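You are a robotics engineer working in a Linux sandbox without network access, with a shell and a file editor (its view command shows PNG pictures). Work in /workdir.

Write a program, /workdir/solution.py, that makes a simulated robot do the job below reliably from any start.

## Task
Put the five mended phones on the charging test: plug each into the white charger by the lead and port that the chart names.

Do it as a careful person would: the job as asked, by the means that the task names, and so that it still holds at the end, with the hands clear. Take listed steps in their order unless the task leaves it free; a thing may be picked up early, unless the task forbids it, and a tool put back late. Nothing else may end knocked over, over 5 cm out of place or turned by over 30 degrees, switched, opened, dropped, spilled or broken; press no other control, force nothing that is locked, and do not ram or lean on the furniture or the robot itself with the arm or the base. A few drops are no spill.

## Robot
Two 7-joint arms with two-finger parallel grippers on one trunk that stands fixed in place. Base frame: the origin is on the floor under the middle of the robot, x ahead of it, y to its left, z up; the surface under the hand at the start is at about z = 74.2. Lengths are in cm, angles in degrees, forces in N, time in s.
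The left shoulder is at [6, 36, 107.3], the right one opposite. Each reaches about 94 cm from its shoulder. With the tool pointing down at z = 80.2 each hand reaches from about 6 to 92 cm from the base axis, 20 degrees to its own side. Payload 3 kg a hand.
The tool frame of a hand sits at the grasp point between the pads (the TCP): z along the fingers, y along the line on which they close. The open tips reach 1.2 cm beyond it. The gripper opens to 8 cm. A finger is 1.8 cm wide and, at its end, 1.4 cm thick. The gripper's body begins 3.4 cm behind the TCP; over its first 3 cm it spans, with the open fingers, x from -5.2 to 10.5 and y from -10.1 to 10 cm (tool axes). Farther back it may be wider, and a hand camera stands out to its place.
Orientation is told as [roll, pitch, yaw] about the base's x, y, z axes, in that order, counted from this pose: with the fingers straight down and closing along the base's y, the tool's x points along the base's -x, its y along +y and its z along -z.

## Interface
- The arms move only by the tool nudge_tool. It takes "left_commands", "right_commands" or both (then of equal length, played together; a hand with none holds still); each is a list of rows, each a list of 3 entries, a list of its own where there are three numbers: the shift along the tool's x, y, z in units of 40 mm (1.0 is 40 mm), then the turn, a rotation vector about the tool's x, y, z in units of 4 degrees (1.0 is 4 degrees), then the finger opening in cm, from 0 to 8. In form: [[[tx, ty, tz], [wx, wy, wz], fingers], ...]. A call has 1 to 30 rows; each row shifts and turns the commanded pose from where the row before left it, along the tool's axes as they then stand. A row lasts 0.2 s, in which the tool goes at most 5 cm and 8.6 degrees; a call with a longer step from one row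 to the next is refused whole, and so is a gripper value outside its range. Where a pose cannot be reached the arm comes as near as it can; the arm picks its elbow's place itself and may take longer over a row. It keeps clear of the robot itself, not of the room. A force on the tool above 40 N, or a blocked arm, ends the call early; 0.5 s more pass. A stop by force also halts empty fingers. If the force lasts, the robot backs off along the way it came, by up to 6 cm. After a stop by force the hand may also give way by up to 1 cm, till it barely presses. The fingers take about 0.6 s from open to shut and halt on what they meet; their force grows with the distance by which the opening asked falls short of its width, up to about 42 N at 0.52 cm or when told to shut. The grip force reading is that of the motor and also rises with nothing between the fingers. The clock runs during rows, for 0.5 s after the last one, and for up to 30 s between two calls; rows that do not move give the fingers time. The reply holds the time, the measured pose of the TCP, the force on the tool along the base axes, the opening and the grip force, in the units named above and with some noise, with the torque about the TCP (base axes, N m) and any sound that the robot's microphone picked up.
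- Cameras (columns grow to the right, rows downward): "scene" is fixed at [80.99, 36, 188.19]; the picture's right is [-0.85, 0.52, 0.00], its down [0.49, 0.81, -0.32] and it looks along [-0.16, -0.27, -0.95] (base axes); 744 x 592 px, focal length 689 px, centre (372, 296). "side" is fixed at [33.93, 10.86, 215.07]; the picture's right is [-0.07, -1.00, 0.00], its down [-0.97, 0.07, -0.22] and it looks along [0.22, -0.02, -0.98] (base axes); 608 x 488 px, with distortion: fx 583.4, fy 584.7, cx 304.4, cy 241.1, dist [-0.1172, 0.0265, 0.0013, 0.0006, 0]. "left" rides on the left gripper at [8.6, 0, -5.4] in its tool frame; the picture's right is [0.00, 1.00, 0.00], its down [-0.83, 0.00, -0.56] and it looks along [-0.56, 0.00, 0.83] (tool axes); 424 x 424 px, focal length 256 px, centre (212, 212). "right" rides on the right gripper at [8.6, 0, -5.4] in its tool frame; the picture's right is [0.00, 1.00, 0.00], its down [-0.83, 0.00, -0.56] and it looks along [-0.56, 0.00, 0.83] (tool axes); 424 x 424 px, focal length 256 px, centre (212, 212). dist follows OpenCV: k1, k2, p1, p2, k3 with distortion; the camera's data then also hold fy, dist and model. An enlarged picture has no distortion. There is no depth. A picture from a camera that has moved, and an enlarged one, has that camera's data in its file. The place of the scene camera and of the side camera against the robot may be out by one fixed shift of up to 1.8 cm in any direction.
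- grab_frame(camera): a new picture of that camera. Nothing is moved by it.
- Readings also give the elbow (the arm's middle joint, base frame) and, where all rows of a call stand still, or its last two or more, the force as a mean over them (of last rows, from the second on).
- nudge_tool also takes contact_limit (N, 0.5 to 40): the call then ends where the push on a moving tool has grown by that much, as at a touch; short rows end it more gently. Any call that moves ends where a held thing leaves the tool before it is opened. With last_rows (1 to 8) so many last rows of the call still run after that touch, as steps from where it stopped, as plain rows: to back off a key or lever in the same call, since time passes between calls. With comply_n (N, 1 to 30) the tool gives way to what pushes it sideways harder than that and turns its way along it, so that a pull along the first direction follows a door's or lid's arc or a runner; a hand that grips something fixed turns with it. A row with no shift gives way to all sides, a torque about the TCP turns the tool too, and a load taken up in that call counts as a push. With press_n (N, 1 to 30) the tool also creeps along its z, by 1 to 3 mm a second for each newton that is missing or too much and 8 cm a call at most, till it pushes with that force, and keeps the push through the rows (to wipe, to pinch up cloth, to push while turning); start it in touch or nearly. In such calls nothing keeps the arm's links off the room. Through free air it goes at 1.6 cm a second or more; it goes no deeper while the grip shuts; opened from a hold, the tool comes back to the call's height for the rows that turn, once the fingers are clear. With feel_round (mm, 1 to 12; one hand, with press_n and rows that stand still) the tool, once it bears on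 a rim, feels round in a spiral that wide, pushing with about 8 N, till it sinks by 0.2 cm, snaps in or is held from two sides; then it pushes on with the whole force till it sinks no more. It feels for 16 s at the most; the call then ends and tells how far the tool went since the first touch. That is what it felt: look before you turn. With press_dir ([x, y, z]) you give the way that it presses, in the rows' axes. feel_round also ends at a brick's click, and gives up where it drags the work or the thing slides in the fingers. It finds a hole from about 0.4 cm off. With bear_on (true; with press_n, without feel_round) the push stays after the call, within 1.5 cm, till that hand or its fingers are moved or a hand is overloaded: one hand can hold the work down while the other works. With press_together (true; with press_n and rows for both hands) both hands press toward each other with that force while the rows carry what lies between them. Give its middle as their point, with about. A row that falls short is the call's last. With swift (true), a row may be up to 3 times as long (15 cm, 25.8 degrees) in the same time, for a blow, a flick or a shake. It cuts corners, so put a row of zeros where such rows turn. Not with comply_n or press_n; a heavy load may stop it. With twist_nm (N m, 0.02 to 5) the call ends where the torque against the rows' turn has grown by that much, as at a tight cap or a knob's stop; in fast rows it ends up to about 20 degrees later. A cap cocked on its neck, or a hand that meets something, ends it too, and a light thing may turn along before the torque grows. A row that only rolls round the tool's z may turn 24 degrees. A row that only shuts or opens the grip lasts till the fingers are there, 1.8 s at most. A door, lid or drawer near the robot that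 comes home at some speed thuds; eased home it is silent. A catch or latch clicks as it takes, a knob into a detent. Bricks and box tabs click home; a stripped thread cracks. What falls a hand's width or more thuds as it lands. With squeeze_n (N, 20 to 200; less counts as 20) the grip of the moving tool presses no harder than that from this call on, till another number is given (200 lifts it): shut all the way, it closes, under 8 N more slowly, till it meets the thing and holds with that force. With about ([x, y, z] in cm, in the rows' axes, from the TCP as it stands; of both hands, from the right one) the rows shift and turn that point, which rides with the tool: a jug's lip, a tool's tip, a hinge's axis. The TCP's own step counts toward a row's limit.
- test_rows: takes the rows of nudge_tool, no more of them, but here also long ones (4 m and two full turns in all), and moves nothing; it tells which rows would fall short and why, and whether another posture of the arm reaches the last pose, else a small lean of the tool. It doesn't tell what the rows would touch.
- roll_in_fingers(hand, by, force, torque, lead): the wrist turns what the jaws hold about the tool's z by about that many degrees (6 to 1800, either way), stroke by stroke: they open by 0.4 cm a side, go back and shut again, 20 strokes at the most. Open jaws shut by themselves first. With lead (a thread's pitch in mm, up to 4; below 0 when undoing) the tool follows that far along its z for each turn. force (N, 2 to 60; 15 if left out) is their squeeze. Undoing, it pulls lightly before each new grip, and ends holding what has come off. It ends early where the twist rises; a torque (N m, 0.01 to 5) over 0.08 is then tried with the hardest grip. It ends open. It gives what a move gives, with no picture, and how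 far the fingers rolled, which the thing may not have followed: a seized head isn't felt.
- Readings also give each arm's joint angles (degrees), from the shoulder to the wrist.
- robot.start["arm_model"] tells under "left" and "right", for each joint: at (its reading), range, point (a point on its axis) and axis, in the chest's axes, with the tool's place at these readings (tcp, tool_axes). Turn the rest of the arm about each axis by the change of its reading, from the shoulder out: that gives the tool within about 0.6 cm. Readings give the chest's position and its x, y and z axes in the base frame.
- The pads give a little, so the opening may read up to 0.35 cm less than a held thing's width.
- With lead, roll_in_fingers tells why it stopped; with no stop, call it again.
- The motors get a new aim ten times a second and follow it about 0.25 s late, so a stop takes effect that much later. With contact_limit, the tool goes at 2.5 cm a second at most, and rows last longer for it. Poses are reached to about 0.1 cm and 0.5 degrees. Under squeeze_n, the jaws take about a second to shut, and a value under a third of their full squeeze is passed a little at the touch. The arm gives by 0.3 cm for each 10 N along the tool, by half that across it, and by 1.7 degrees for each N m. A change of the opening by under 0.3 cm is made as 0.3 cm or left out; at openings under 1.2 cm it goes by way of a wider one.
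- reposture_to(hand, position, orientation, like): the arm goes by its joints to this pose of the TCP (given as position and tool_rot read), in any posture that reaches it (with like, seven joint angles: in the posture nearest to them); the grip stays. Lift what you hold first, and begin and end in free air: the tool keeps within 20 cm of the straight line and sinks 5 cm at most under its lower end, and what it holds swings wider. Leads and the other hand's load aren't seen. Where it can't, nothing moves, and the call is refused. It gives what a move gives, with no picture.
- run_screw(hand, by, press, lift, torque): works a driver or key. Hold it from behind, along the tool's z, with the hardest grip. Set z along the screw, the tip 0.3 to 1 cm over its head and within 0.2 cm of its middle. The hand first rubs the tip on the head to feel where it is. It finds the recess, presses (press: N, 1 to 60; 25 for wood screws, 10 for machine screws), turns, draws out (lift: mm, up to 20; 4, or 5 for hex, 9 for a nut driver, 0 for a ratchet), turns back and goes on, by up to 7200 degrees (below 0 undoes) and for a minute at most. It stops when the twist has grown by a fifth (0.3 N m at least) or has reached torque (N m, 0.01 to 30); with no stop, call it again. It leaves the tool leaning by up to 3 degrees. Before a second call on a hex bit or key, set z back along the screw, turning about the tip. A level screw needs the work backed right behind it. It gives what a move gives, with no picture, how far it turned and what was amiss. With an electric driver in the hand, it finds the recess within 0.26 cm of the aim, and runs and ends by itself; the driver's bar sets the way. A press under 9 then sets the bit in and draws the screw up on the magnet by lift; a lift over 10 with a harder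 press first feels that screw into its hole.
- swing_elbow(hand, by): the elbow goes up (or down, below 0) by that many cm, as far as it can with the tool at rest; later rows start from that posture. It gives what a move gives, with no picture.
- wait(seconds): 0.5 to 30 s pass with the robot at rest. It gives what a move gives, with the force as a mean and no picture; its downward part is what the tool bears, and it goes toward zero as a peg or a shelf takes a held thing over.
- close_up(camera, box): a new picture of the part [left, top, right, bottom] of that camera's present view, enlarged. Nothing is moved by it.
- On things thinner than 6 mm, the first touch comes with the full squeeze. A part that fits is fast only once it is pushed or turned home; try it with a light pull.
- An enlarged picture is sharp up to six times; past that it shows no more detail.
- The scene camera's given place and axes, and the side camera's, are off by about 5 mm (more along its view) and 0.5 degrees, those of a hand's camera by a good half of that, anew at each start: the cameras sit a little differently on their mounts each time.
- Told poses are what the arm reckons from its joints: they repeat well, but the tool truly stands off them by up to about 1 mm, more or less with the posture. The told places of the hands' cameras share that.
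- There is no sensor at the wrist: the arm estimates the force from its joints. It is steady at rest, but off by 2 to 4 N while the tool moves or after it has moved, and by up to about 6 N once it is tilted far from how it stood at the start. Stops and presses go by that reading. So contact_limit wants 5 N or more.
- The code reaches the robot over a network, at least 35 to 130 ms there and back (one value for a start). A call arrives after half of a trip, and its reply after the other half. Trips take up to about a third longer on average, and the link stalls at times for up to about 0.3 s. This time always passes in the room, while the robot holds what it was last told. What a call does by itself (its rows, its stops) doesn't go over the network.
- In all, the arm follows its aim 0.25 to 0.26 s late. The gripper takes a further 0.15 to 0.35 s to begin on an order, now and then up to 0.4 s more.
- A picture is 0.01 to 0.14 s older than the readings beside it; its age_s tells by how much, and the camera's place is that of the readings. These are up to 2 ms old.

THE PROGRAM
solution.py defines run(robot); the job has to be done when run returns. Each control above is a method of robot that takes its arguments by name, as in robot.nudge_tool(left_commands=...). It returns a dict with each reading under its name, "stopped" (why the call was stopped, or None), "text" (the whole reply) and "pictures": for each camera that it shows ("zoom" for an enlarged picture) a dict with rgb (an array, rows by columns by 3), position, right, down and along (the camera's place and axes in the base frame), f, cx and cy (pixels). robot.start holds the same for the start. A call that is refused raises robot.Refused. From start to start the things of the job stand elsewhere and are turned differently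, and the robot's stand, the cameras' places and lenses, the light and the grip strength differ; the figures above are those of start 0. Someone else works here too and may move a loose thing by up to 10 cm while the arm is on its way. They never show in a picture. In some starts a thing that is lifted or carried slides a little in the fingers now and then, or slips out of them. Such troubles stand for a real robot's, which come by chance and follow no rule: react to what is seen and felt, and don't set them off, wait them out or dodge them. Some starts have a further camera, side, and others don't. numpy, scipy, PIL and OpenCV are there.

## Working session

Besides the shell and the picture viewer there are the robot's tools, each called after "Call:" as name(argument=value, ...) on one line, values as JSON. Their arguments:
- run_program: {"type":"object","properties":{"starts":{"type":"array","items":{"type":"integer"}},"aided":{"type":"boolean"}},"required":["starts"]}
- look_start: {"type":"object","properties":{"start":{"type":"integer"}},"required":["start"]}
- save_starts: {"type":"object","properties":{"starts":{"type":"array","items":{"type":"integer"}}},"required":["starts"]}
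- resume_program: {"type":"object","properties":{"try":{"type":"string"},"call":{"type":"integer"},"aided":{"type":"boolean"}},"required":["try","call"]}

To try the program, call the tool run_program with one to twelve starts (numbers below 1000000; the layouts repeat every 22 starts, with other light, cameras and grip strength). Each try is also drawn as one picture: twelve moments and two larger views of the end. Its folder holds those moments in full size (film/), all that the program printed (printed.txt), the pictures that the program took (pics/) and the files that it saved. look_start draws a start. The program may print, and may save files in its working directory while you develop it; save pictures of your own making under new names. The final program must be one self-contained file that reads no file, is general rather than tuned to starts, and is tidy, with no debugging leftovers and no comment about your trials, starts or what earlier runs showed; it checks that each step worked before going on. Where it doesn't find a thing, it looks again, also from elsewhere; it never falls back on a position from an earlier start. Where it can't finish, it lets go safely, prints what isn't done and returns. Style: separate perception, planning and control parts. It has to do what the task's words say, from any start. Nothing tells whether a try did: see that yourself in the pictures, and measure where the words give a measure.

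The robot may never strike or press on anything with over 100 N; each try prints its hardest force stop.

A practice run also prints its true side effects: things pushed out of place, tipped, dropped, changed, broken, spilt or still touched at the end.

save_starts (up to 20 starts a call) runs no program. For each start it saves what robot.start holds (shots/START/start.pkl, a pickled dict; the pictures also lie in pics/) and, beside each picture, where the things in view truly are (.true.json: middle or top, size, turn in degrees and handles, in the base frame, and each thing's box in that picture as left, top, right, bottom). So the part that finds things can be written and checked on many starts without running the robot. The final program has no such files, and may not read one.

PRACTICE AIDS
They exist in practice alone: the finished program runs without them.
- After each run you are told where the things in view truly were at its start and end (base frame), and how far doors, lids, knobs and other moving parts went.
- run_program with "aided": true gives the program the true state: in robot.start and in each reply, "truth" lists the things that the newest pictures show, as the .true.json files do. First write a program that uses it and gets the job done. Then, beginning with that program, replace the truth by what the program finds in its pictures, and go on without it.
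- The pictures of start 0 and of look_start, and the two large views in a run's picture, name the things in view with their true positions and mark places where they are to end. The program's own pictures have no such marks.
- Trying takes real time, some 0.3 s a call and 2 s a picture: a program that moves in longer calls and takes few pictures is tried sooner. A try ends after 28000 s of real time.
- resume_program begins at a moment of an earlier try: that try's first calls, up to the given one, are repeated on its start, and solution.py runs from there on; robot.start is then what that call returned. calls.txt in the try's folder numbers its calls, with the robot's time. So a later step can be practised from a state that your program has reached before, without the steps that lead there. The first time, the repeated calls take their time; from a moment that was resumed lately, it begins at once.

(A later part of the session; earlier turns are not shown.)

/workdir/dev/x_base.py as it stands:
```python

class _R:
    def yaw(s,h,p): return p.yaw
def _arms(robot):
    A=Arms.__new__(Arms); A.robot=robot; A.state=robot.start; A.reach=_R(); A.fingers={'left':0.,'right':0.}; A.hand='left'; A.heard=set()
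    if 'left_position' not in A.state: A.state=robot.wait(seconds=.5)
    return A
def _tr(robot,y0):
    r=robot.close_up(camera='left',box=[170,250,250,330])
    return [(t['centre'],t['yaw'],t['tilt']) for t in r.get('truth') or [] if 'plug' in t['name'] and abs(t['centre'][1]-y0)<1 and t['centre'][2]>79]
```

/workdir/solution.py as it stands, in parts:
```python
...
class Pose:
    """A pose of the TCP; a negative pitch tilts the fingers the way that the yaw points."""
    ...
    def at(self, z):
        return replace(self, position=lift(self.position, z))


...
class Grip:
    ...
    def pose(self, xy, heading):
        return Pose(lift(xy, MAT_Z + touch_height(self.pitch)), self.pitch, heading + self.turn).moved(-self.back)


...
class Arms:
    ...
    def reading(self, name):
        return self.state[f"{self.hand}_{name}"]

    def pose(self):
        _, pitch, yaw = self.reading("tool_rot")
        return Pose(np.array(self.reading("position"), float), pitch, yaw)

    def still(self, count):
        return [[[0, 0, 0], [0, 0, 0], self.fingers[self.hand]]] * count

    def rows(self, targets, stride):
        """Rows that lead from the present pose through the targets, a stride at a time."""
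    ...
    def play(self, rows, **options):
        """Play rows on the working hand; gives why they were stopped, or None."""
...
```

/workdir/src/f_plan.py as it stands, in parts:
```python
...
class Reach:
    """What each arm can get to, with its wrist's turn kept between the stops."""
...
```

```bash
cd /workdir
dev/lg.sh 020_start27 | grep -v -E "SCENE|gap" | cut -c1-230 | head -40
cat > dev/x_elb.py <<'E'
def run(robot):
    A=_arms(robot)
    def show(t): print(t,np.round(A.reading('position')),'elb',np.round(A.reading('elbow')),np.round(A.reading('joint angles')),A.state['stopped'])
    show('start'); p=A.pose()
    for z in (85,92,99,106,114):
        A.play(A.rows([p.at(z)],.9)+A.still(1),contact_limit=8); show('up')
    q=A.reading('joint angles'); print(robot.test_rows(left_commands=A.still(1))['text'][:300])
    A.state=robot.swing_elbow(hand='left',by=15); show('swing')
    top=Pose(np.array([39.1,15.8,114.]),-15.,-80.)
    for f in np.linspace(0,1,6)[1:]:
        t=Pose(p.at(114).position*(1-f)+f*top.position,-15.,p.yaw*(1-f)+f*top.yaw)
        A.play(A.rows([t],.9)+A.still(1),contact_limit=8); show('over')
        if A.reading('elbow')[1]>40: A.state=robot.swing_elbow(hand='left',by=15); show('swing')
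E
cat src/[a-z]_*.py dev/x_base.py dev/x_elb.py > solution.py
```

```text
45 ORDERS [80.69,8.94] 0.3 [0,0,-0.01,-0,0.01] [(green,0,[5.3,3.7]),(red,1,[5.3,-3.5]),(yellow,2,[5.2,7.3]),(white,3,[5.3,-7.2]),(blue,4,[5.3,0.1])] cam [[0.04,-0.22,-0.48],[0.09,0.34,0.42]]
57 STEP yellow large left cost 0.56 at [15.12,10.5] pth -15 0 58  way [([30,1],59),([23,13],19)]
98 STEP white large right cost 7.3 at [17.14,-4.67] pth -15 0 92  way [([31,-11],52),([23,-0],12)]
141 STEP blue large right cost 19.61 at [12.44,-15.44] pth -15 0 95  way [([16,-21],115),([22,-9],75)]
150    . r {contact_limit: 8.0} [68.59,-7.04,99.3] [-0.2,-15.1,95] F [0.7,-0.5,-1.8] 0 [heard: thud,the held thing left the tool; ]
150 TROUBLE a move was stopped: the held thing left the tool; 
166 STEP green large left cost 21.11 at [6.26,17.61] pth -15 0 -57  way [([27,17],-80),([24,4],-40)]
205 STEP red large left cost 21.68 at [19.22,18.21] pth -15 0 -92  way [([18,20],-102),([21,7],-72)]
246 STEP blue large left cost 30.89 cord 2 at [13.91,-18.57] pth -15 0 74 goal ([20,-18],0) 
272 STEP blue large left cost 37.85 cord 6 at [23.56,-18.09] pth -15 0 3 goal ([24,-13.5],0) 
298 STEP blue large left cost 32.84 cord 2 at [19.9,-12.2] pth -15 0 -6 goal ([20,-18],0) 
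324 STEP blue large left cost 43.6 cord 6 at [23.69,-17.56] pth -15 0 10 goal ([24,-13.5],0) 
350 STEP blue large left cost 38.56 cord 2 at [19.45,-11.93] pth -15 0 -4 goal ([20,-18],0) 
376 STEP blue large left cost 49.42 cord 5 at [22.72,-16.99] pth -15 0 4 goal ([23,-13.5],0) 
402 STEP blue large left cost 43.9 cord 2 at [19.92,-11.57] pth -15 0 -10 goal ([20,-16.5],0) 
428 STEP blue large left cost 54.31 at [15.61,-16.63] pth -15 0 -14  way [([33,6],18),([21,10],-12)]
430   aim d034 err [-0.03,-0.06] -1 z 74.8 tilt 77
434   touch 0.54
434 TROUBLE something lies under the fingers
449 STEP blue large left cost 55.55 cord 6 at [23.73,-15.36] pth -15 0 6 goal ([24,-21],0) 
475 STEP blue large left cost 28.54 at [15.7,-19.9] pth -15 0 -14  way [([33,6],18),([21,10],-12)]
477   aim d038 err [-0.01,-0.05] 0 z 74.7 tilt 81
525 STEP blue small right cost 0.4 at [35.75,0.57] pth -15 0 -143  
563 STEP red small left cost 0.49 at [17.06,18.11] pth -15 0 72  
597 STEP white small left cost 0.4 at [33.13,-14.43] pth -15 0 -117  
605    . l {contact_limit: 8.0} [48.09,-5,84.46] [0,-15.1,-117.3] F [2,0.1,-1.1] 0 [the held thing left the tool; ]
605 TROUBLE a move was stopped: the held thing left the tool; 
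620 STEP green small left cost 3.03 at [25.88,20.67] pth -15 0 97  
653 STEP white small left cost 3.31 at [33.66,-16.51] pth -15 0 -128  
688 STEP yellow small left cost 4.79 at [31.25,-2.95] pth -15 0 -113  
734 END real 809 cpu 97
```

Call:
resume_program(try="020_start25", call=358)

```text
start 25: the program ran to its end; ended at 725 s after 17 calls; force stops 0; side effects: ct green lead a is still touched; pressed on wallx- with the arm or base; picture: runs/023_start25/film.png
truly, at the start (base frame, cm): green lead middle [66.4, 29.1, 74.4]; large green plug middle [60.3, 20.6, 74.6], turned 157.0 degrees; oval green plug middle [64.3, 18.9, 74.5], turned 157.0 degrees; red lead middle [36.1, 12.8, 74.2]; large red plug middle [37.7, 2.5, 74.4], turned -159.0 degrees; small red plug middle [41.8, 4.1, 74.3], turned -159.0 degrees; yellow lead middle [51.6, 4.3, 74.4]; large yellow plug middle [52.8, 14.7, 74.6], turned -19.0 degrees; oval yellow plug middle [56.9, 13.3, 74.5], turned -19.0 degrees; white lead middle [37.4, -20.8, 74.2]; large white plug middle [42.0, -11.5, 74.4], turned -39.0 degrees; small white plug middle [45.4, -14.3, 74.5], turned -38.0 degrees; blue lead middle [57.8, -17.7, 74.4]; large blue plug middle [53.5, -8.1, 74.6], turned 12.0 degrees; oval blue plug middle [57.8, -7.2, 74.5], turned 12.0 degrees; mended phone middle [72.5, 14.2, 80.0], turned -90.0 degrees
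truly, at the end (base frame, cm): green lead middle [38.8, 20.6, 99.2]; large green plug middle [43.9, 15.6, 112.4], turned -140.0 degrees; oval green plug middle [41.0, 21.6, 82.0], turned 22.0 degrees; red lead middle [42.8, -3.5, 74.7]; large red plug middle [59.8, -4.6, 76.4], turned -90.0 degrees; small red plug middle [31.1, 7.1, 74.4], turned 16.0 degrees; yellow lead middle [45.3, 4.6, 74.6]; large yellow plug middle [59.8, 6.2, 76.4], turned -90.0 degrees; oval yellow plug middle [40.0, -8.4, 74.3], turned 171.0 degrees; white lead middle [44.2, -5.1, 75.0]; large white plug middle [59.8, -8.2, 76.4], turned -90.0 degrees; small white plug middle [30.8, -12.1, 74.3], turned 135.0 degrees; blue lead middle [49.0, -10.0, 74.7]; large blue plug middle [59.8, -1.0, 76.4], turned -90.0 degrees; oval blue plug middle [52.9, -24.6, 74.5], turned -149.0 degrees; mended phone middle [72.5, 14.2, 80.0], turned -90.0 degrees
start [50. 17. 76.] elb [ 25.  24. 131.] [ 39.  30. -20. 142. -42.  -5.  71.] None
up [50. 17. 85.] elb [ 19.  30. 137.] [ 29.  11.  -9. 148. -33.   9.  59.] None
up [50. 17. 92.] elb [ 13.  33. 139.] [ 28.  -0.  -5. 149. -22.  20.  49.] None
up [50. 17. 99.] elb [  9.  35. 140.] [ 28. -10.  -4. 146. -15.  31.  42.] None
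up [ 50.  17. 106.] elb [  5.  37. 140.] [ 29. -16.  -4. 142. -13.  42.  40.] None
up [ 50.  17. 114.] elb [  3.  38. 140.] [ 29. -21.  -3. 134. -11.  55.  38.] None
every row is in reach
swing [ 50.  17. 114.] elb [  3.  38. 140.] [ 29. -21.  -3. 134. -11.  55.  38.] None
over [ 48.  17. 114.] elb [  1.  40. 139.] [ 33. -26.  -6. 139.  -9.  52.  20.] None
swing [ 48.  17. 114.] elb [  1.  40. 139.] [ 33. -26.  -6. 139.  -9.  52.  20.] None
over [ 46.  16. 114.] elb [  0.  42. 139.] [ 37. -30. -10. 142.  -6.  53.   3.] None
swing [ 46.  16. 114.] elb [  0.  42. 139.] [ 37. -30. -10. 142.  -6.  53.   3.] None
over [ 44.  16. 114.] elb [ -1.  44. 138.] [ 41. -33. -13. 144.  -5.  54. -10.] stopped in row 4 (left hand): the arm was blocked (forearm on something outside); the commanded pose is now the measured one
swing [ 44.  16. 114.] elb [ -1.  44. 138.] [ 41. -33. -13. 144.  -5.  54. -10.] None
over [ 44.  17. 113.] elb [ -1.  44. 138.] [ 39. -32. -12. 144.  -2.  54. -17.] stopped in row 2 (left hand): the arm was blocked (forearm on something outside); the commanded pose is now the measured one
swing [ 44.  17. 113.] elb [ -1.  44. 138.] [ 39. -32. -12. 144.  -3.  54. -17.] None
over [ 43.  16. 113.] elb [ -1.  44. 138.] [ 40. -33. -12. 145.  -2.  54. -21.] stopped in row 2 (left hand): the arm was blocked (forearm on something outside); the commanded pose is now the measured one
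swing [ 43.  16. 113.] elb [ -1.  44. 138.] [ 40. -33. -12. 145.  -2.  54. -21.] None
```

```bash
cd /workdir
grep -E "SCENE" runs/020_start27/log.txt | sed -n 6,15p | cut -c1-60,100-260; cat dev/t6.py
```

```text
[246 416s] SCENE d019 gS(26,21,95|0.99) rS(17,18,70|0.99) ySbL(13,-15,74|0.96) bS(9,-15,75|0.92) cpu4.2
[272 456s] SCENE d021 gS(26,21,95|0.99) rS(17,18,70|0.99) ySbL(15,-18,-6|0.90) bS(15,-16,30|0.81) cpu3.9
[298 497s] SCENE d023 gS(26,21,96|0.99) rS(17,18,70|0.99) ySbL(16,-13,-6|0.97) bS(14,-15,6|0.95) cpu4.0
[324 536s] SCENE d025 gS(26,21,95|0.99) rS(17,18,70|0.99) ySbL(16,-18,-8|0.87) bS(15,-16,32|0.80) cpu4.0
[350 577s] SCENE d027 gS(26,21,95|0.99) rS(17,18,70|0.99) ySbL(15,-13,-12|0.92) bS(14,-14,9|0.90) cpu3.9
[376 615s] SCENE d029 gS(26,21,95|0.99) rS(17,18,69|0.99) ySbL(16,-18,-13|0.96) bS(14,-15,33|0.93) cpu3.6
[402 655s] SCENE d031 gS(26,21,95|0.99) rS(17,18,70|0.99) ySbL(16,-12,-12|0.96) bS(14,-14,8|0.93) cpu3.5
[428 692s] SCENE d033 gS(26,21,95|0.99) rS(17,18,70|0.99) ySbL(16,-17,-14|0.86) bS(14,-15,27|0.79) cpu3.4
[449 715s] SCENE d035 gS(26,21,96|0.99) rS(17,18,70|0.99) ySbL(16,-17,-11|0.86) bS(14,-15,26|0.80) cpu3.7
[475 760s] SCENE d037 gS(26,21,95|0.99) rS(17,18,70|0.99) ySbL(16,-20,-14|0.97) bS(15,-16,35|0.91) cpu3.2
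exec(open('/workdir/dev/lib.py').read())
# planner on dumps: t6.py run n n n
start=pickle.load(open(sorted(glob.glob('/workdir/shots/*/start.pkl'))[0],'rb'))
reach=Reach(start); ims=[]
COL={'green':(0,255,0),'red':(0,0,255),'yellow':(0,255,255),'blue':(255,128,0),'white':(255,0,255)}
for a in sys.argv[1:]:
    run,n=a.split(':'); d=dump(run,int(n)); view,station,leads=d['view'],d['station'],d['leads']
    t=time.time(); sc=Scene(view,station,leads); t1=time.time()
    kind=LARGE if any(LARGE not in l.plugged for l in leads) else SMALL
    pl=Planner(reach); step=pl.choose(sc,station,leads,kind,d['hand']); t2=time.time()
    def show(s): return s and f"{nm(s.lead.colour)} {s.hand[0]} c{s.cost:.1f} cord{s.by_cord} p{s.grip.pitch:.0f} t{s.grip.turn:.0f} "+(f"goal {station.local(s.goal.position).round(0)} {wrap(s.goal.yaw):.0f}" if s.goal else 'IN')
    print(a,f'{t1-t:.1f}s {t2-t1:.1f}s ->',show(step))
    for l in leads:
        if kind not in l.plugged:
            di=cheapest(pl.plug_ins(l,kind)); print('    ',nm(l.colour),'burden %.1f rank %.1f'%(sc.burden(l,kind),pl.rank(l,kind)),'ready' if pl.is_ready(di) else '',show(di),'|',show(cheapest(pl.shifts(l,kind))))
    corners = station.place(np.array([48, 48, -4, -4]), np.array([-40, 40, -40, 40]))
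    plan = Plan(view, MAT_Z + 0.5, corners.min(axis=0), corners.max(axis=0), 10); im=bgr(plan.rgb,False)
    P=lambda xy:tuple(map(int,plan.pixels(xy)))
    for (l,k),p in sc.plugs.items(): cv2.arrowedLine(im,P(p.xy),P(p.ahead(3)),COL[nm(l.colour)],1)
    for (l,k),h in sc.hidden.items():
        if k is kind:
            for r in h: cv2.circle(im,P(r),2,COL[nm(l.colour)],-1)
    if step:
        cv2.circle(im,P(step.xy),10,(0,128,255),2)
        if step.goal: cv2.arrowedLine(im,P(step.goal.position),P(step.goal.position[:2]+4*heading_vector(step.goal.yaw-step.grip.turn)),(0,128,255),3)
        if step.way:
            pts=[q.position for q in step.way]+[step.goal.position if step.goal else step.lead.socket-(3,0,0)]
            for u,v in zip(pts,pts[1:]): cv2.arrowedLine(im,P(u),P(v),(255,255,0),2,tipLength=.1)
    ims.append(np.ascontiguousarray(im[::-1,::-1]))
sheet(ims,3,620)
```

```bash
cd /workdir; cat src/d_leads.py
```

```text
class Tinted:
    """A view in which one lead stands out.

    level is higher on the lead than beside it; solid tells whether a pixel could be the lead.
    """

    def __init__(self, view, colour):
        self.view = view
        wanted = chroma(colour)
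        self.white = abs(wanted) < 0.2
        if self.white:
            least = view.smooth.min(axis=-1)
            self.level = 6 * np.log(least + 0.04)
            self.solid = (ramp(least / np.percentile(least[::4, ::4], 93), 0.5, 0.72)
                          * ramp(np.abs(view.colour), 0.22, 0.14))
        else:
            turned = view.colour / np.complex64(wanted)
            share = np.maximum(turned.real - 0.8 * np.abs(turned.imag), 0)
            self.level, self.solid = 3.5 * share, ramp(share, 0.3, 0.55)

    def read(self, image, points):
        return sample(image, self.view.pixels(points))

    def step(self, inside, outside):
        """How clearly, from -1 to 1, the lead is at the first points and not at the second."""
        rise = np.tanh(self.read(self.level, inside) - self.read(self.level, outside))
        return np.minimum(rise, self.read(self.solid, inside))

    def ridge(self, xy, heading, z):
        """How clearly a cord runs through those places with those headings."""
        aside = heading_vector(heading + 90)
        left, right = (np.maximum(*(self.step(lift(xy + 0.06 * way, z), lift(xy + gap * way, z))
                                    for gap in (0.26, 0.4))) for way in (aside, -aside))
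        return np.minimum(2 * np.minimum(left, right), (left + right) / 2)


@dataclass
class Plug:
    """A plug as it lies: the middle of its body, where it points, and how well it was seen."""
    kind: PlugKind
    xy: np.ndarray
    heading: float
    score: float

    def ahead(self, distance):
        return self.xy + distance * heading_vector(self.heading)

    @property
    def tail(self):
        return self.ahead(-self.kind.length / 2 - STRAIN_RELIEF)


def plug_outline(kind, gap):
    """Pairs of points just inside and outside of a plug's body, as (ahead, left)."""
    long, wide = kind.length / 2, kind.width / 2
    pairs = [((long - gap, 0), (long + kind.metal + 0.25, 0))] * 2
    for side in (-1, 1):
        pairs += [((a, side * (wide - gap)), (a, side * (wide + gap)))
                  for a in np.linspace(0.25 - long, long - 0.25, 6)]
        pairs += [((gap - long, side * c), (-gap - long, side * c))
                  for c in wide - np.array([0.22, 0.18, 0.14])]
        pairs += [((long - gap, side * (wide - 0.16)), (long + gap, side * (wide - 0.08)))]
    return np.array(pairs).transpose(1, 0, 2)


def plug_match(tinted, kind, poses, foot, gap):
    """How well a level plug with its underside at foot fits at each pose (x, y, heading)."""
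    xy, heading, top = poses[:, :2], poses[:, 2], foot + kind.height
    inside, outside = (placed(points, xy, heading) for points in plug_outline(kind, gap))
    flank = np.sum((outside - inside) * (tinted.view.position[:2] - inside), axis=-1) > 0
    edge = np.maximum(*(tinted.step(lift(inside, rim), lift(outside, rim)).mean(axis=1)
                        for rim in (top - 0.05, np.where(flank, foot + 0.15, top - 0.05))))
    face = grid(span(0.35, 0.175) * kind.length, span(0.25, 0.25) * kind.width)
    filled = tinted.read(tinted.solid, lift(placed(face, xy, heading), top)).mean(axis=1)
    behind = placed(np.array([[-kind.length / 2 - a, 0] for a in (0.7, 1.0, 1.3)]), xy, heading)
    cord = tinted.ridge(behind, heading[:, None], foot + kind.height / 2).mean(axis=1)
    return 0.85 * edge + 0.15 * cord - (1 - filled)


def fit_plug(tinted, kind, xy, foot, reach=0.4, heading=0.0, turn=180.0):
    """The plug of that kind that fits best near a place and a heading."""
    def match(gap):
        return lambda poses: plug_match(tinted, kind, poses, foot, gap)

    pixel = np.linalg.norm(lift(xy, foot) - tinted.view.position) / tinted.view.focal
    rough, _ = climb(match(0.2), [*xy, heading], [[(reach, 0.27), (reach, 0.27), (turn, 12)]])
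    pose, score = climb(match(np.clip(2 * pixel, 0.07, 0.1)), rough,
                        [[(0.24, 0.06), (0.24, 0.06), (8, 4)], [(0.06, 0.02), (0.06, 0.02), (3, 1)]])
    return Plug(kind, pose[:2], wrap(pose[2]), score)


def trace_cord(tinted, start, heading, length=CORD_LENGTH):
    """Follow a cord from one end; gives rows of (x, y, heading, clearness), CORD_STEP apart."""
    z = MAT_Z + CORD_THICKNESS / 2
    turns = np.array([0, -4, 4, -9, 9, -16, 16, -26, 26])
    first = placed(grid(np.zeros(1), span(0.5, 0.1)), start, np.float64(heading))
    paths = np.column_stack([first, np.full(len(first), heading), np.ones(len(first))])[:, None]
    scores = -2 * np.abs(span(0.5, 0.1))
    best, best_score = paths[len(paths) // 2], 0.0
    while len(paths) and paths.shape[1] * CORD_STEP < length:
        headings = paths[:, -1, 2, None] + turns
        places = paths[:, -1, None, :2] + CORD_STEP * heading_vector(headings)
        clear = tinted.ridge(places, headings, z) * tinted.view.shows(lift(places, z))
        totals = (scores[:, None] + np.maximum(clear, 0) - 0.25 - (turns / 32) ** 2).ravel()
        steps = np.dstack([places, headings, clear]).reshape(-1, 4)
        order = np.argsort(-totals)
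        _, distinct = np.unique(np.round(steps[order, :3] / (0.12, 0.12, 8)), axis=0, return_index=True)
        order = order[np.sort(distinct)[:150]]
        paths = np.concatenate([paths[order // len(turns)], steps[order, None]], axis=1)
        alive = paths[:, -6:, 3].max(axis=1) > 0.3
        paths, scores = paths[alive], totals[order][alive]
        if len(paths) and scores[0] > best_score:
            best, best_score = paths[0], scores[0]
    return best


def fit_cord(tinted, xy, heading):
    """The place and heading of the cord that passes near a place, and how clear it is."""
    def clearness(shifts):
        headings = heading + shifts[:, 1]
        middles = xy + shifts[:, :1] * heading_vector(heading + 90)
        line = placed(grid(span(0.9, 0.3), np.zeros(1)), middles, headings)
        return tinted.ridge(line, headings[:, None], MAT_Z + CORD_THICKNESS / 2).mean(axis=1)

    (aside, turn), score = climb(clearness, np.zeros(2), [[(0.9, 0.05), (24, 3)]])
    return xy + aside * heading_vector(heading + 90), heading + turn, score


def plug_candidates(plan, tinted, free):
    """Places of a plan where something as thick and as short as a plug has the lead's colour."""
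    level, solid = (tinted.read(image, lift(plan.xy, plan.z)) for image in (tinted.level, tinted.solid))
    thick = cv2.morphologyEx(level, cv2.MORPH_OPEN, disc(0.7 * plan.scale))
    long = np.max([cv2.morphologyEx(thick, cv2.MORPH_OPEN, stroke(5 * plan.scale, heading))
                   for heading in np.arange(0, 180, 22.5)], axis=0)
    bump = blur(np.tanh(thick - long) * solid * free, 0.4 * plan.scale)
    peaks = np.argwhere((bump > 0.12) & (bump == cv2.dilate(bump, disc(1.2 * plan.scale))))
    peaks = peaks[np.argsort(-bump[peaks[:, 0], peaks[:, 1]])[:10]]
    return plan.places(peaks[:, ::-1])


def find_plugs(plan, tinted, free, kinds):
    """The loose plugs of one lead, at most one of each of those kinds."""
    options = {kind: [(0.75, None)] for kind in kinds}
    for xy, kind in product(plug_candidates(plan, tinted, free), kinds):
        plug = fit_plug(tinted, kind, xy, MAT_Z, reach=0.8)
        if plug.score > 0.5:
            for way in (plug, fit_plug(tinted, kind, plug.xy, MAT_Z, 0.8, plug.heading + 180, 12)):
                if way.score > max(0.5, plug.score - 0.2):
                    cord = trace_cord(tinted, way.tail, way.heading + 180, 6.0)
                    options[kind].append((way.score + 0.04 * np.sum(cord[1:11, 3] > 0.25), way))

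    def merit(choice):
        places = [plug.xy for _, plug in choice if plug]
        apart = all(np.linalg.norm(a - b) > 1.3 for a, b in combinations(places, 2))
        return apart * sum(worth for worth, _ in choice)

    return {plug.kind: plug for _, plug in max(product(*options.values()), key=merit) if plug}


@dataclass(eq=False)
class Lead:
    """A row of the chart; plugged holds the port that each end has been put into."""
    colour: np.ndarray
    phone: int
    socket: np.ndarray
    plugged: dict = field(default_factory=dict)

    def port(self, kind, station):
        if kind in self.plugged:
            return self.plugged[kind]
        return self.socket if kind is LARGE else lift(station.phones[self.phone].front, PHONE_PORT_Z)

    def side(self, station):
        """1 if the phone is to the left of the charger's port, and -1 if it is to the right."""
        return 1 if station.local(self.port(SMALL, station))[1] > station.local(self.socket)[1] + 1 else -1

    def anchor(self, kind, station):
        """Where the cord leaves an end that is plugged in."""
        return self.plugged[kind] - lift((kind.length + STRAIN_RELIEF) * heading_vector(station.heading), 0)


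def match_chart(rows, station, glyphs, sockets):
    """Give each row of the chart its phone, by colour, and its port, by the printed number."""
    unlike = np.array([[abs(chroma(row[0]) - chroma(phone.colour)) for phone in station.phones] for row in rows])
    alike = np.array([[row[2] @ sign for sign in glyphs] for row in rows])
    order, phones = optimize.linear_sum_assignment(unlike)
    _, ports = optimize.linear_sum_assignment(-alike)
    if unlike[order, phones].max() > 0.17 or np.sort(alike[order, ports])[1] < 0.8:
        raise Trouble("the chart does not match the phones and the charger")
    return [Lead(row[1], phone, sockets[port]) for row, phone, port in zip(rows, phones, ports)]


def fixed_boxes(station, leads):
    """The rack, the charger and the plugs in their ports, as (far, near, right, left, top)."""
    boxes = [(*RACK[:2], -RACK[2], RACK[2], PHONE_TOP),
             (*CHARGER[:2], -CHARGER[2], CHARGER[2], CHARGER_TOP)]
    for lead in leads:
        for kind, port in lead.plugged.items():
            out, aside = station.local(port)
            boxes.append((out, out + kind.length + STRAIN_RELIEF, aside - 0.8, aside + 0.8, port[2] + 0.4))
    return boxes


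def open_ground(plan, station, leads):
    """Where a plan shows the table itself, and not what is fixed on it or the shut fingers."""
    view, points = plan.view, lift(plan.xy, plan.z)
    free = plan.seen.copy()
    for far, near, right, left, top in fixed_boxes(station, leads):
        for z in np.linspace(plan.z, top, 5) if top == CHARGER_TOP else [top]:
            out, aside = np.moveaxis(station.local(view.at_height(points, z)), -1, 0)
            free &= np.maximum.reduce([far - out, out - near, right - aside, aside - left]) > 0.45
    rays = (points - view.position) @ view.axes.T @ CAMERA_AXES
    _, y, z = np.moveaxis(CAMERA_PLACE + rays * (0.9 - CAMERA_PLACE[0]) / np.minimum(rays[..., :1], -1e-3), -1, 0)
    return free & ((z > 1.3) | (np.abs(y) > 2.1 - 0.4 * z))


class Scene:
    """How the leads lie.

    plugs, cords and hidden are kept by (lead, kind) for the loose ends. A cord has rows of
    (x, y, heading toward the plug, clearness, length to the plug), and hidden has such rows
    for where it does not show. clutter has the points of each lead.
    """

    def __init__(self, view, station, leads):
        corners = station.place(np.array([50, 50, -10, -10]), np.array([-42, 48, -42, 48]))
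        plan = Plan(view, MAT_Z + 0.5, corners.min(axis=0), corners.max(axis=0), 10)
        free = open_ground(plan, station, leads)
        self.plugs, self.cords, self.hidden, self.clutter = {}, {}, {}, {}
        for lead in leads:
            self.add(lead, Tinted(view, lead.colour), plan, free, station)

    def add(self, lead, tinted, plan, free, station):
        z = MAT_Z + CORD_THICKNESS / 2
        loose = [kind for kind in KINDS if kind not in lead.plugged]
        plugs = find_plugs(plan, tinted, free, loose) if loose else {}
        traces = {kind: trace_cord(tinted, plug.tail, plug.heading + 180) for kind, plug in plugs.items()}
        for kind in lead.plugged:
            start = tinted.view.at_height(lead.anchor(kind, station), z)
            traces[kind] = trace_cord(tinted, start[:2], station.heading + 180)
        for kind in loose:
            if kind in plugs:
                self.plugs[lead, kind] = plugs[kind]
                rows = traces[kind]
                cord = np.column_stack([rows + (0, 0, 180, 0), CORD_STEP * np.arange(len(rows))])
            else:
                rows = traces.get(other_end(kind), np.empty((0, 4)))
                cord = np.column_stack([rows, CORD_LENGTH - CORD_STEP * np.arange(len(rows))])
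            fine = np.linspace(cord[:-1], cord[1:], 5, endpoint=False).reshape(-1, 5)
            self.cords[lead, kind] = cord
            self.hidden[lead, kind] = fine[tinted.read(tinted.solid, lift(fine, z)) < 0.3] if len(fine) else fine
        points = [np.empty((0, 2))]
        for rows in traces.values():
            points += list(placed(grid(span(0.17, 0.17), span(0.15, 0.15)), rows[:, :2], rows[:, 2]))
        for kind, plug in plugs.items():
            body = grid(np.arange(-kind.length / 2, kind.length / 2 + kind.metal, 0.2), span(kind.width / 2, 0.2))
            points.append(placed(body, plug.xy, plug.heading))
        if not tinted.white:
            xy = plan.xy[::2, ::2]
            mask = (tinted.read(tinted.solid, lift(xy, plan.z)) > 0.9) & free[::2, ::2]
            points += [xy[blob[:, 1], blob[:, 0]] for blob in blobs(mask, 12)]
        self.clutter[lead] = np.vstack(points)

    def others(self, lead):
        """The points of all leads but this one."""
        return np.vstack([points for owner, points in self.clutter.items() if owner is not lead])

    def burden(self, lead, kind):
        """About how many other cords lie on this one; those near its plug count most."""
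        hidden = self.hidden[lead, kind]
        covered = hidden[distances(hidden[:, :2], self.others(lead)) < 0.4]
        return min(ramp(covered[:, 4], 28, 14).sum() / 4, 3)
```

```bash
cd /workdir; python dev/t6.py 020_start27:19 020_start27:21 020_start27:23 020_start39:11 020_start39:27 020_start25:7 | cut -c1-170
```

```text
020_start27:19 4.0s 0.0s -> blue l c22.1 cord0.0 p-15 t0 IN
     blue burden 0.0 rank 18.0 ready blue l c0.8 cord0.0 p-15 t0 IN | blue l c10.2 cord0.0 p-15 t0 goal [ 16. -18.] 0
020_start27:21 3.4s 0.4s -> blue l c34.8 cord8.0 p-15 t0 goal [ 26. -14.] 0
     blue burden 0.0 rank 18.0  blue l c30.0 cord0.0 p-15 t0 IN | blue l c16.8 cord8.0 p-15 t0 goal [ 26. -14.] 0
020_start27:23 3.5s 0.4s -> blue l c26.8 cord2.0 p-15 t0 goal [ 20. -18.] 0
     blue burden 0.0 rank 13.5  blue l c30.0 cord0.0 p-15 t0 IN | blue l c13.3 cord2.0 p-15 t0 goal [ 20. -18.] 0
020_start39:11 4.1s 0.7s -> white l c38.0 cord10.0 p-15 t180 goal [27. 27.] 180
     green burden 2.1 rank 28.3  green l c30.0 cord0.0 p-15 t0 IN | green l c15.4 cord3.0 p-15 t0 goal [21. 26.] -0
     white burden 0.0 rank 18.0  white r c30.4 cord0.0 p-15 t0 IN | white l c20.0 cord10.0 p-15 t180 goal [27. 27.] 180
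     blue burden 1.0 rank 20.5  None | blue l c40.0 cord0.0 p0 t0 goal [15. 27.] -0
020_start39:27 3.6s 0.4s -> green l c21.2 cord10.0 p-15 t0 goal [ 27. -15.] -0
     green burden 0.0 rank 1.2  green l c30.0 cord0.0 p-15 t0 IN | green l c20.0 cord10.0 p-15 t0 goal [ 27. -15.] -0
020_start25:7 4.3s 0.7s -> blue r c19.2 cord0.0 p0 t0 goal [16. -2.] -0
     green burden 0.0 rank 18.0  None | green l c13.4 cord2.0 p-15 t0 goal [20. 15.] -0
     red burden 0.0 rank 13.4  red r c30.0 cord0.0 p-15 t0 IN | red r c16.7 cord5.0 p0 t0 goal [23. 15.] -0
     white burden 0.0 rank 18.0 ready white r c0.0 cord0.0 p-15 t0 IN | white r c9.2 cord0.0 p-15 t0 goal [16. 15.] -0
     blue burden 0.0 rank 10.0  None | blue r c8.8 cord0.0 p0 t0 goal [16. -2.] -0
```

View /workdir/v/t.png

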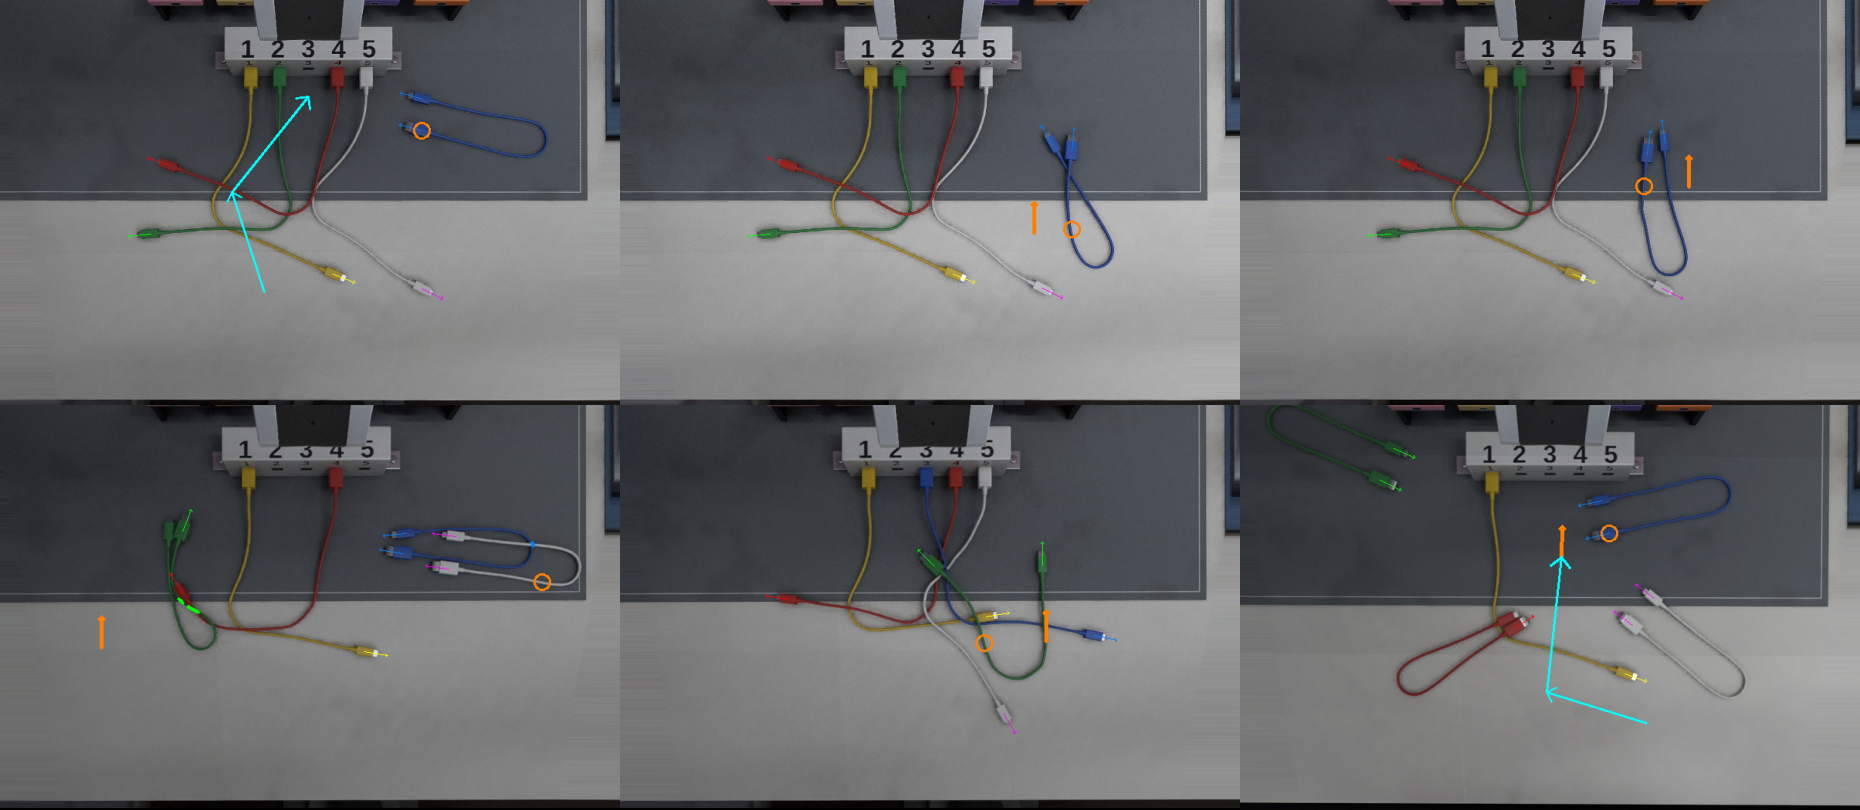

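```bash
cd /workdir; for r in 0 25 27 39; do echo == $r; grep -E "port d|seat " runs/020_start$r/log.txt | grep -v hardest | awk '/port d/{p=$0} /seat /{print p, $0}' | sed -E 's/\[[0-9]+ [0-9]+s\] +//g; s/score ([0-9.]{4})[0-9]*/\1/; s/, /,/g' | head -7; done; sed -n '/^def find_charger_numbers/,/^def read_chart/p' src/c_station.py
```

```text
== 0
port d005 [70.25,16.27,76.43] moved [0.0,-0.02,0.11] score 1.0 seat True off [0.3,-0.03,0.1]
port d009 [70.26,5.48,76.49] moved [-0.0,0.07,0.17] score 1.0 seat False off [0.01,-0.11,-0.14]
port d011 [70.26,5.48,76.45] moved [0.0,0.0,-0.04] score 1.0 seat True off [0.26,-0.13,0.0]
port d015 [70.26,12.68,76.44] moved [-0.0,0.02,0.12] score 1.0 seat True off [0.25,-0.08,0.01]
port d019 [70.26,8.99,76.32] moved [0.0,-0.04,0.0] 0.98 seat True off [0.18,0.04,0.12]
port d023 [70.26,1.76,76.26] moved [0.0,-0.02,-0.06] score 1.0 seat True off [0.22,0.02,0.11]
port d032 [76.15,24.27,80.05] moved [0.8,0.26,0.0] 0.97 seat False off [-0.24,-0.19,0.43]
== 25
port d005 [60.5,6.19,76.31] moved [-0.0,-0.06,-0.01] score 1.0 seat True off [0.08,0.03,0.06]
port d011 [60.49,-1.0,76.3] moved [0.0,0.01,-0.02] 0.99 seat True off [0.04,-0.01,0.08]
port d017 [60.49,-4.6,76.3] moved [0.0,0.04,-0.02] score 1.0 seat True off [0.03,0.01,0.14]
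port d023 [60.48,-8.21,76.33] moved [0.0,0.06,0.01] score 1.0 seat True off [0.01,0.03,0.14]
== 27
port d003 [75.41,16.25,76.39] moved [0.0,-0.01,0.07] score 1.0 seat True off [0.09,-0.07,0.08]
port d007 [75.41,1.77,76.35] moved [-0.0,0.02,0.03] score 1.0 seat True off [0.12,0.02,0.08]
port d013 [75.41,12.64,76.4] moved [-0.0,0.01,0.08] score 1.0 seat True off [0.08,-0.07,0.09]
port d017 [75.41,5.46,76.4] moved [-0.0,0.08,0.08] score 1.0 seat True off [0.11,-0.1,0.09]
port d039 [75.41,9.03,76.41] moved [-0.0,0.03,0.09] score 1.0 seat True off [0.16,-0.07,0.04]
port d048 [81.11,-6.21,80.01] moved [0.35,-0.08,-0.04] 0.98 seat True off [0.31,-0.01,0.04]
port d052 [81.2,16.65,80.02] moved [0.55,0.16,-0.03] 0.98 seat True off [0.18,-0.07,0.04]
== 39
port d005 [75.63,21.3,76.39] moved [-0.0,-0.12,0.07] score 1.0 seat True off [0.06,-0.09,0.03]
port d009 [75.69,10.51,76.36] moved [0.0,0.04,0.04] 0.99 seat True off [-0.16,-0.1,0.03]
port d015 [75.7,6.9,76.39] moved [0.0,0.08,0.07] score 1.0 seat True off [-0.0,-0.09,-0.0]
port d021 [75.67,14.13,76.41] moved [0.0,0.01,0.09] 0.98 seat True off [-0.04,-0.08,0.03]
port d031 [75.65,17.73,76.42] moved [-0.0,-0.04,0.1] score 1.0 seat True off [-0.03,-0.06,0.05]
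port d042 [81.15,29.23,80.1] moved [0.45,0.55,0.05] 0.80 seat False off [0.1,-0.02,-0.22]
port d044 [81.2,29.33,80.08] moved [0.05,0.1,-0.02] 0.98 seat False off [5.42,-0.54,0.68]
def find_charger_numbers(view, station):
    """The numbers on the charger's top: the glyph of each and the place of the port under it."""
    scale, number_to_face = 25, 1.45
    outs, asides = np.arange(0, 10, 1 / scale), np.arange(14, -14, -1 / scale)
    xy = station.place(outs[:, None], asides[None, :])
    grey = blur(sample(view.rgb, view.pixels(lift(xy, CHARGER_TOP))).mean(axis=-1), 1.0)
    ink, paper = ink_of(grey, 2 * scale + 1)
    signs = [blob for blob in blobs((ink > 0.42) & (paper > 0.7 * np.percentile(paper, 92)), 150)
             if 1.2 < np.ptp(blob[:, 1]) / scale < 2.8 and 0.5 < np.ptp(blob[:, 0]) / scale < 2.2]
    signs = sorted(sorted(signs, key=len)[-LEADS:], key=lambda blob: blob[0, 0])
    middles = np.array([(blob.min(axis=0) + blob.max(axis=0)) / 2 / scale for blob in signs])
    if len(signs) < LEADS or not evenly_in_line(middles, 0.4):
        raise Trouble("the numbers on the charger cannot be read")
    step, first = np.polyfit(np.arange(LEADS), middles, 1)
    middles = first + np.arange(LEADS)[:, None] * step
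    ports = station.place(middles[:, 1] + number_to_face, asides[0] - middles[:, 0])
    return [glyph(blob) for blob in signs], lift(ports, CHARGER_PORT_Z)


def find_chart_marks(rgb):
    """The coloured marks printed on white: upright ones for phones, lying ones for leads."""
    saturation, grey = np.abs(chroma(rgb)), rgb.mean(axis=-1)
    white = (saturation < 0.16) & (grey > 0.6 * np.percentile(grey, 97))
    coloured = cv2.morphologyEx((saturation > 0.24).astype(np.uint8), cv2.MORPH_OPEN, disc(5))
    upright, lying = [], []
    for blob in blobs(coloured, 80):
        low, high = blob.min(axis=0), blob.max(axis=0)
        width, height = high - low
        rim = cv2.convexHull(blob)[:, 0] - blob.mean(axis=0)
        rim = blob.mean(axis=0) + rim * (1 + 5 / np.linalg.norm(rim, axis=1, keepdims=True))
        if len(blob) < 3000 and sample(white.astype(np.float32), rim).mean() > 0.6:
            if height > 0.9 * width:
                upright.append(blob)
            elif width > 1.8 * height:
                lying.append(blob)
    return upright, lying


def read_chart(view):
```

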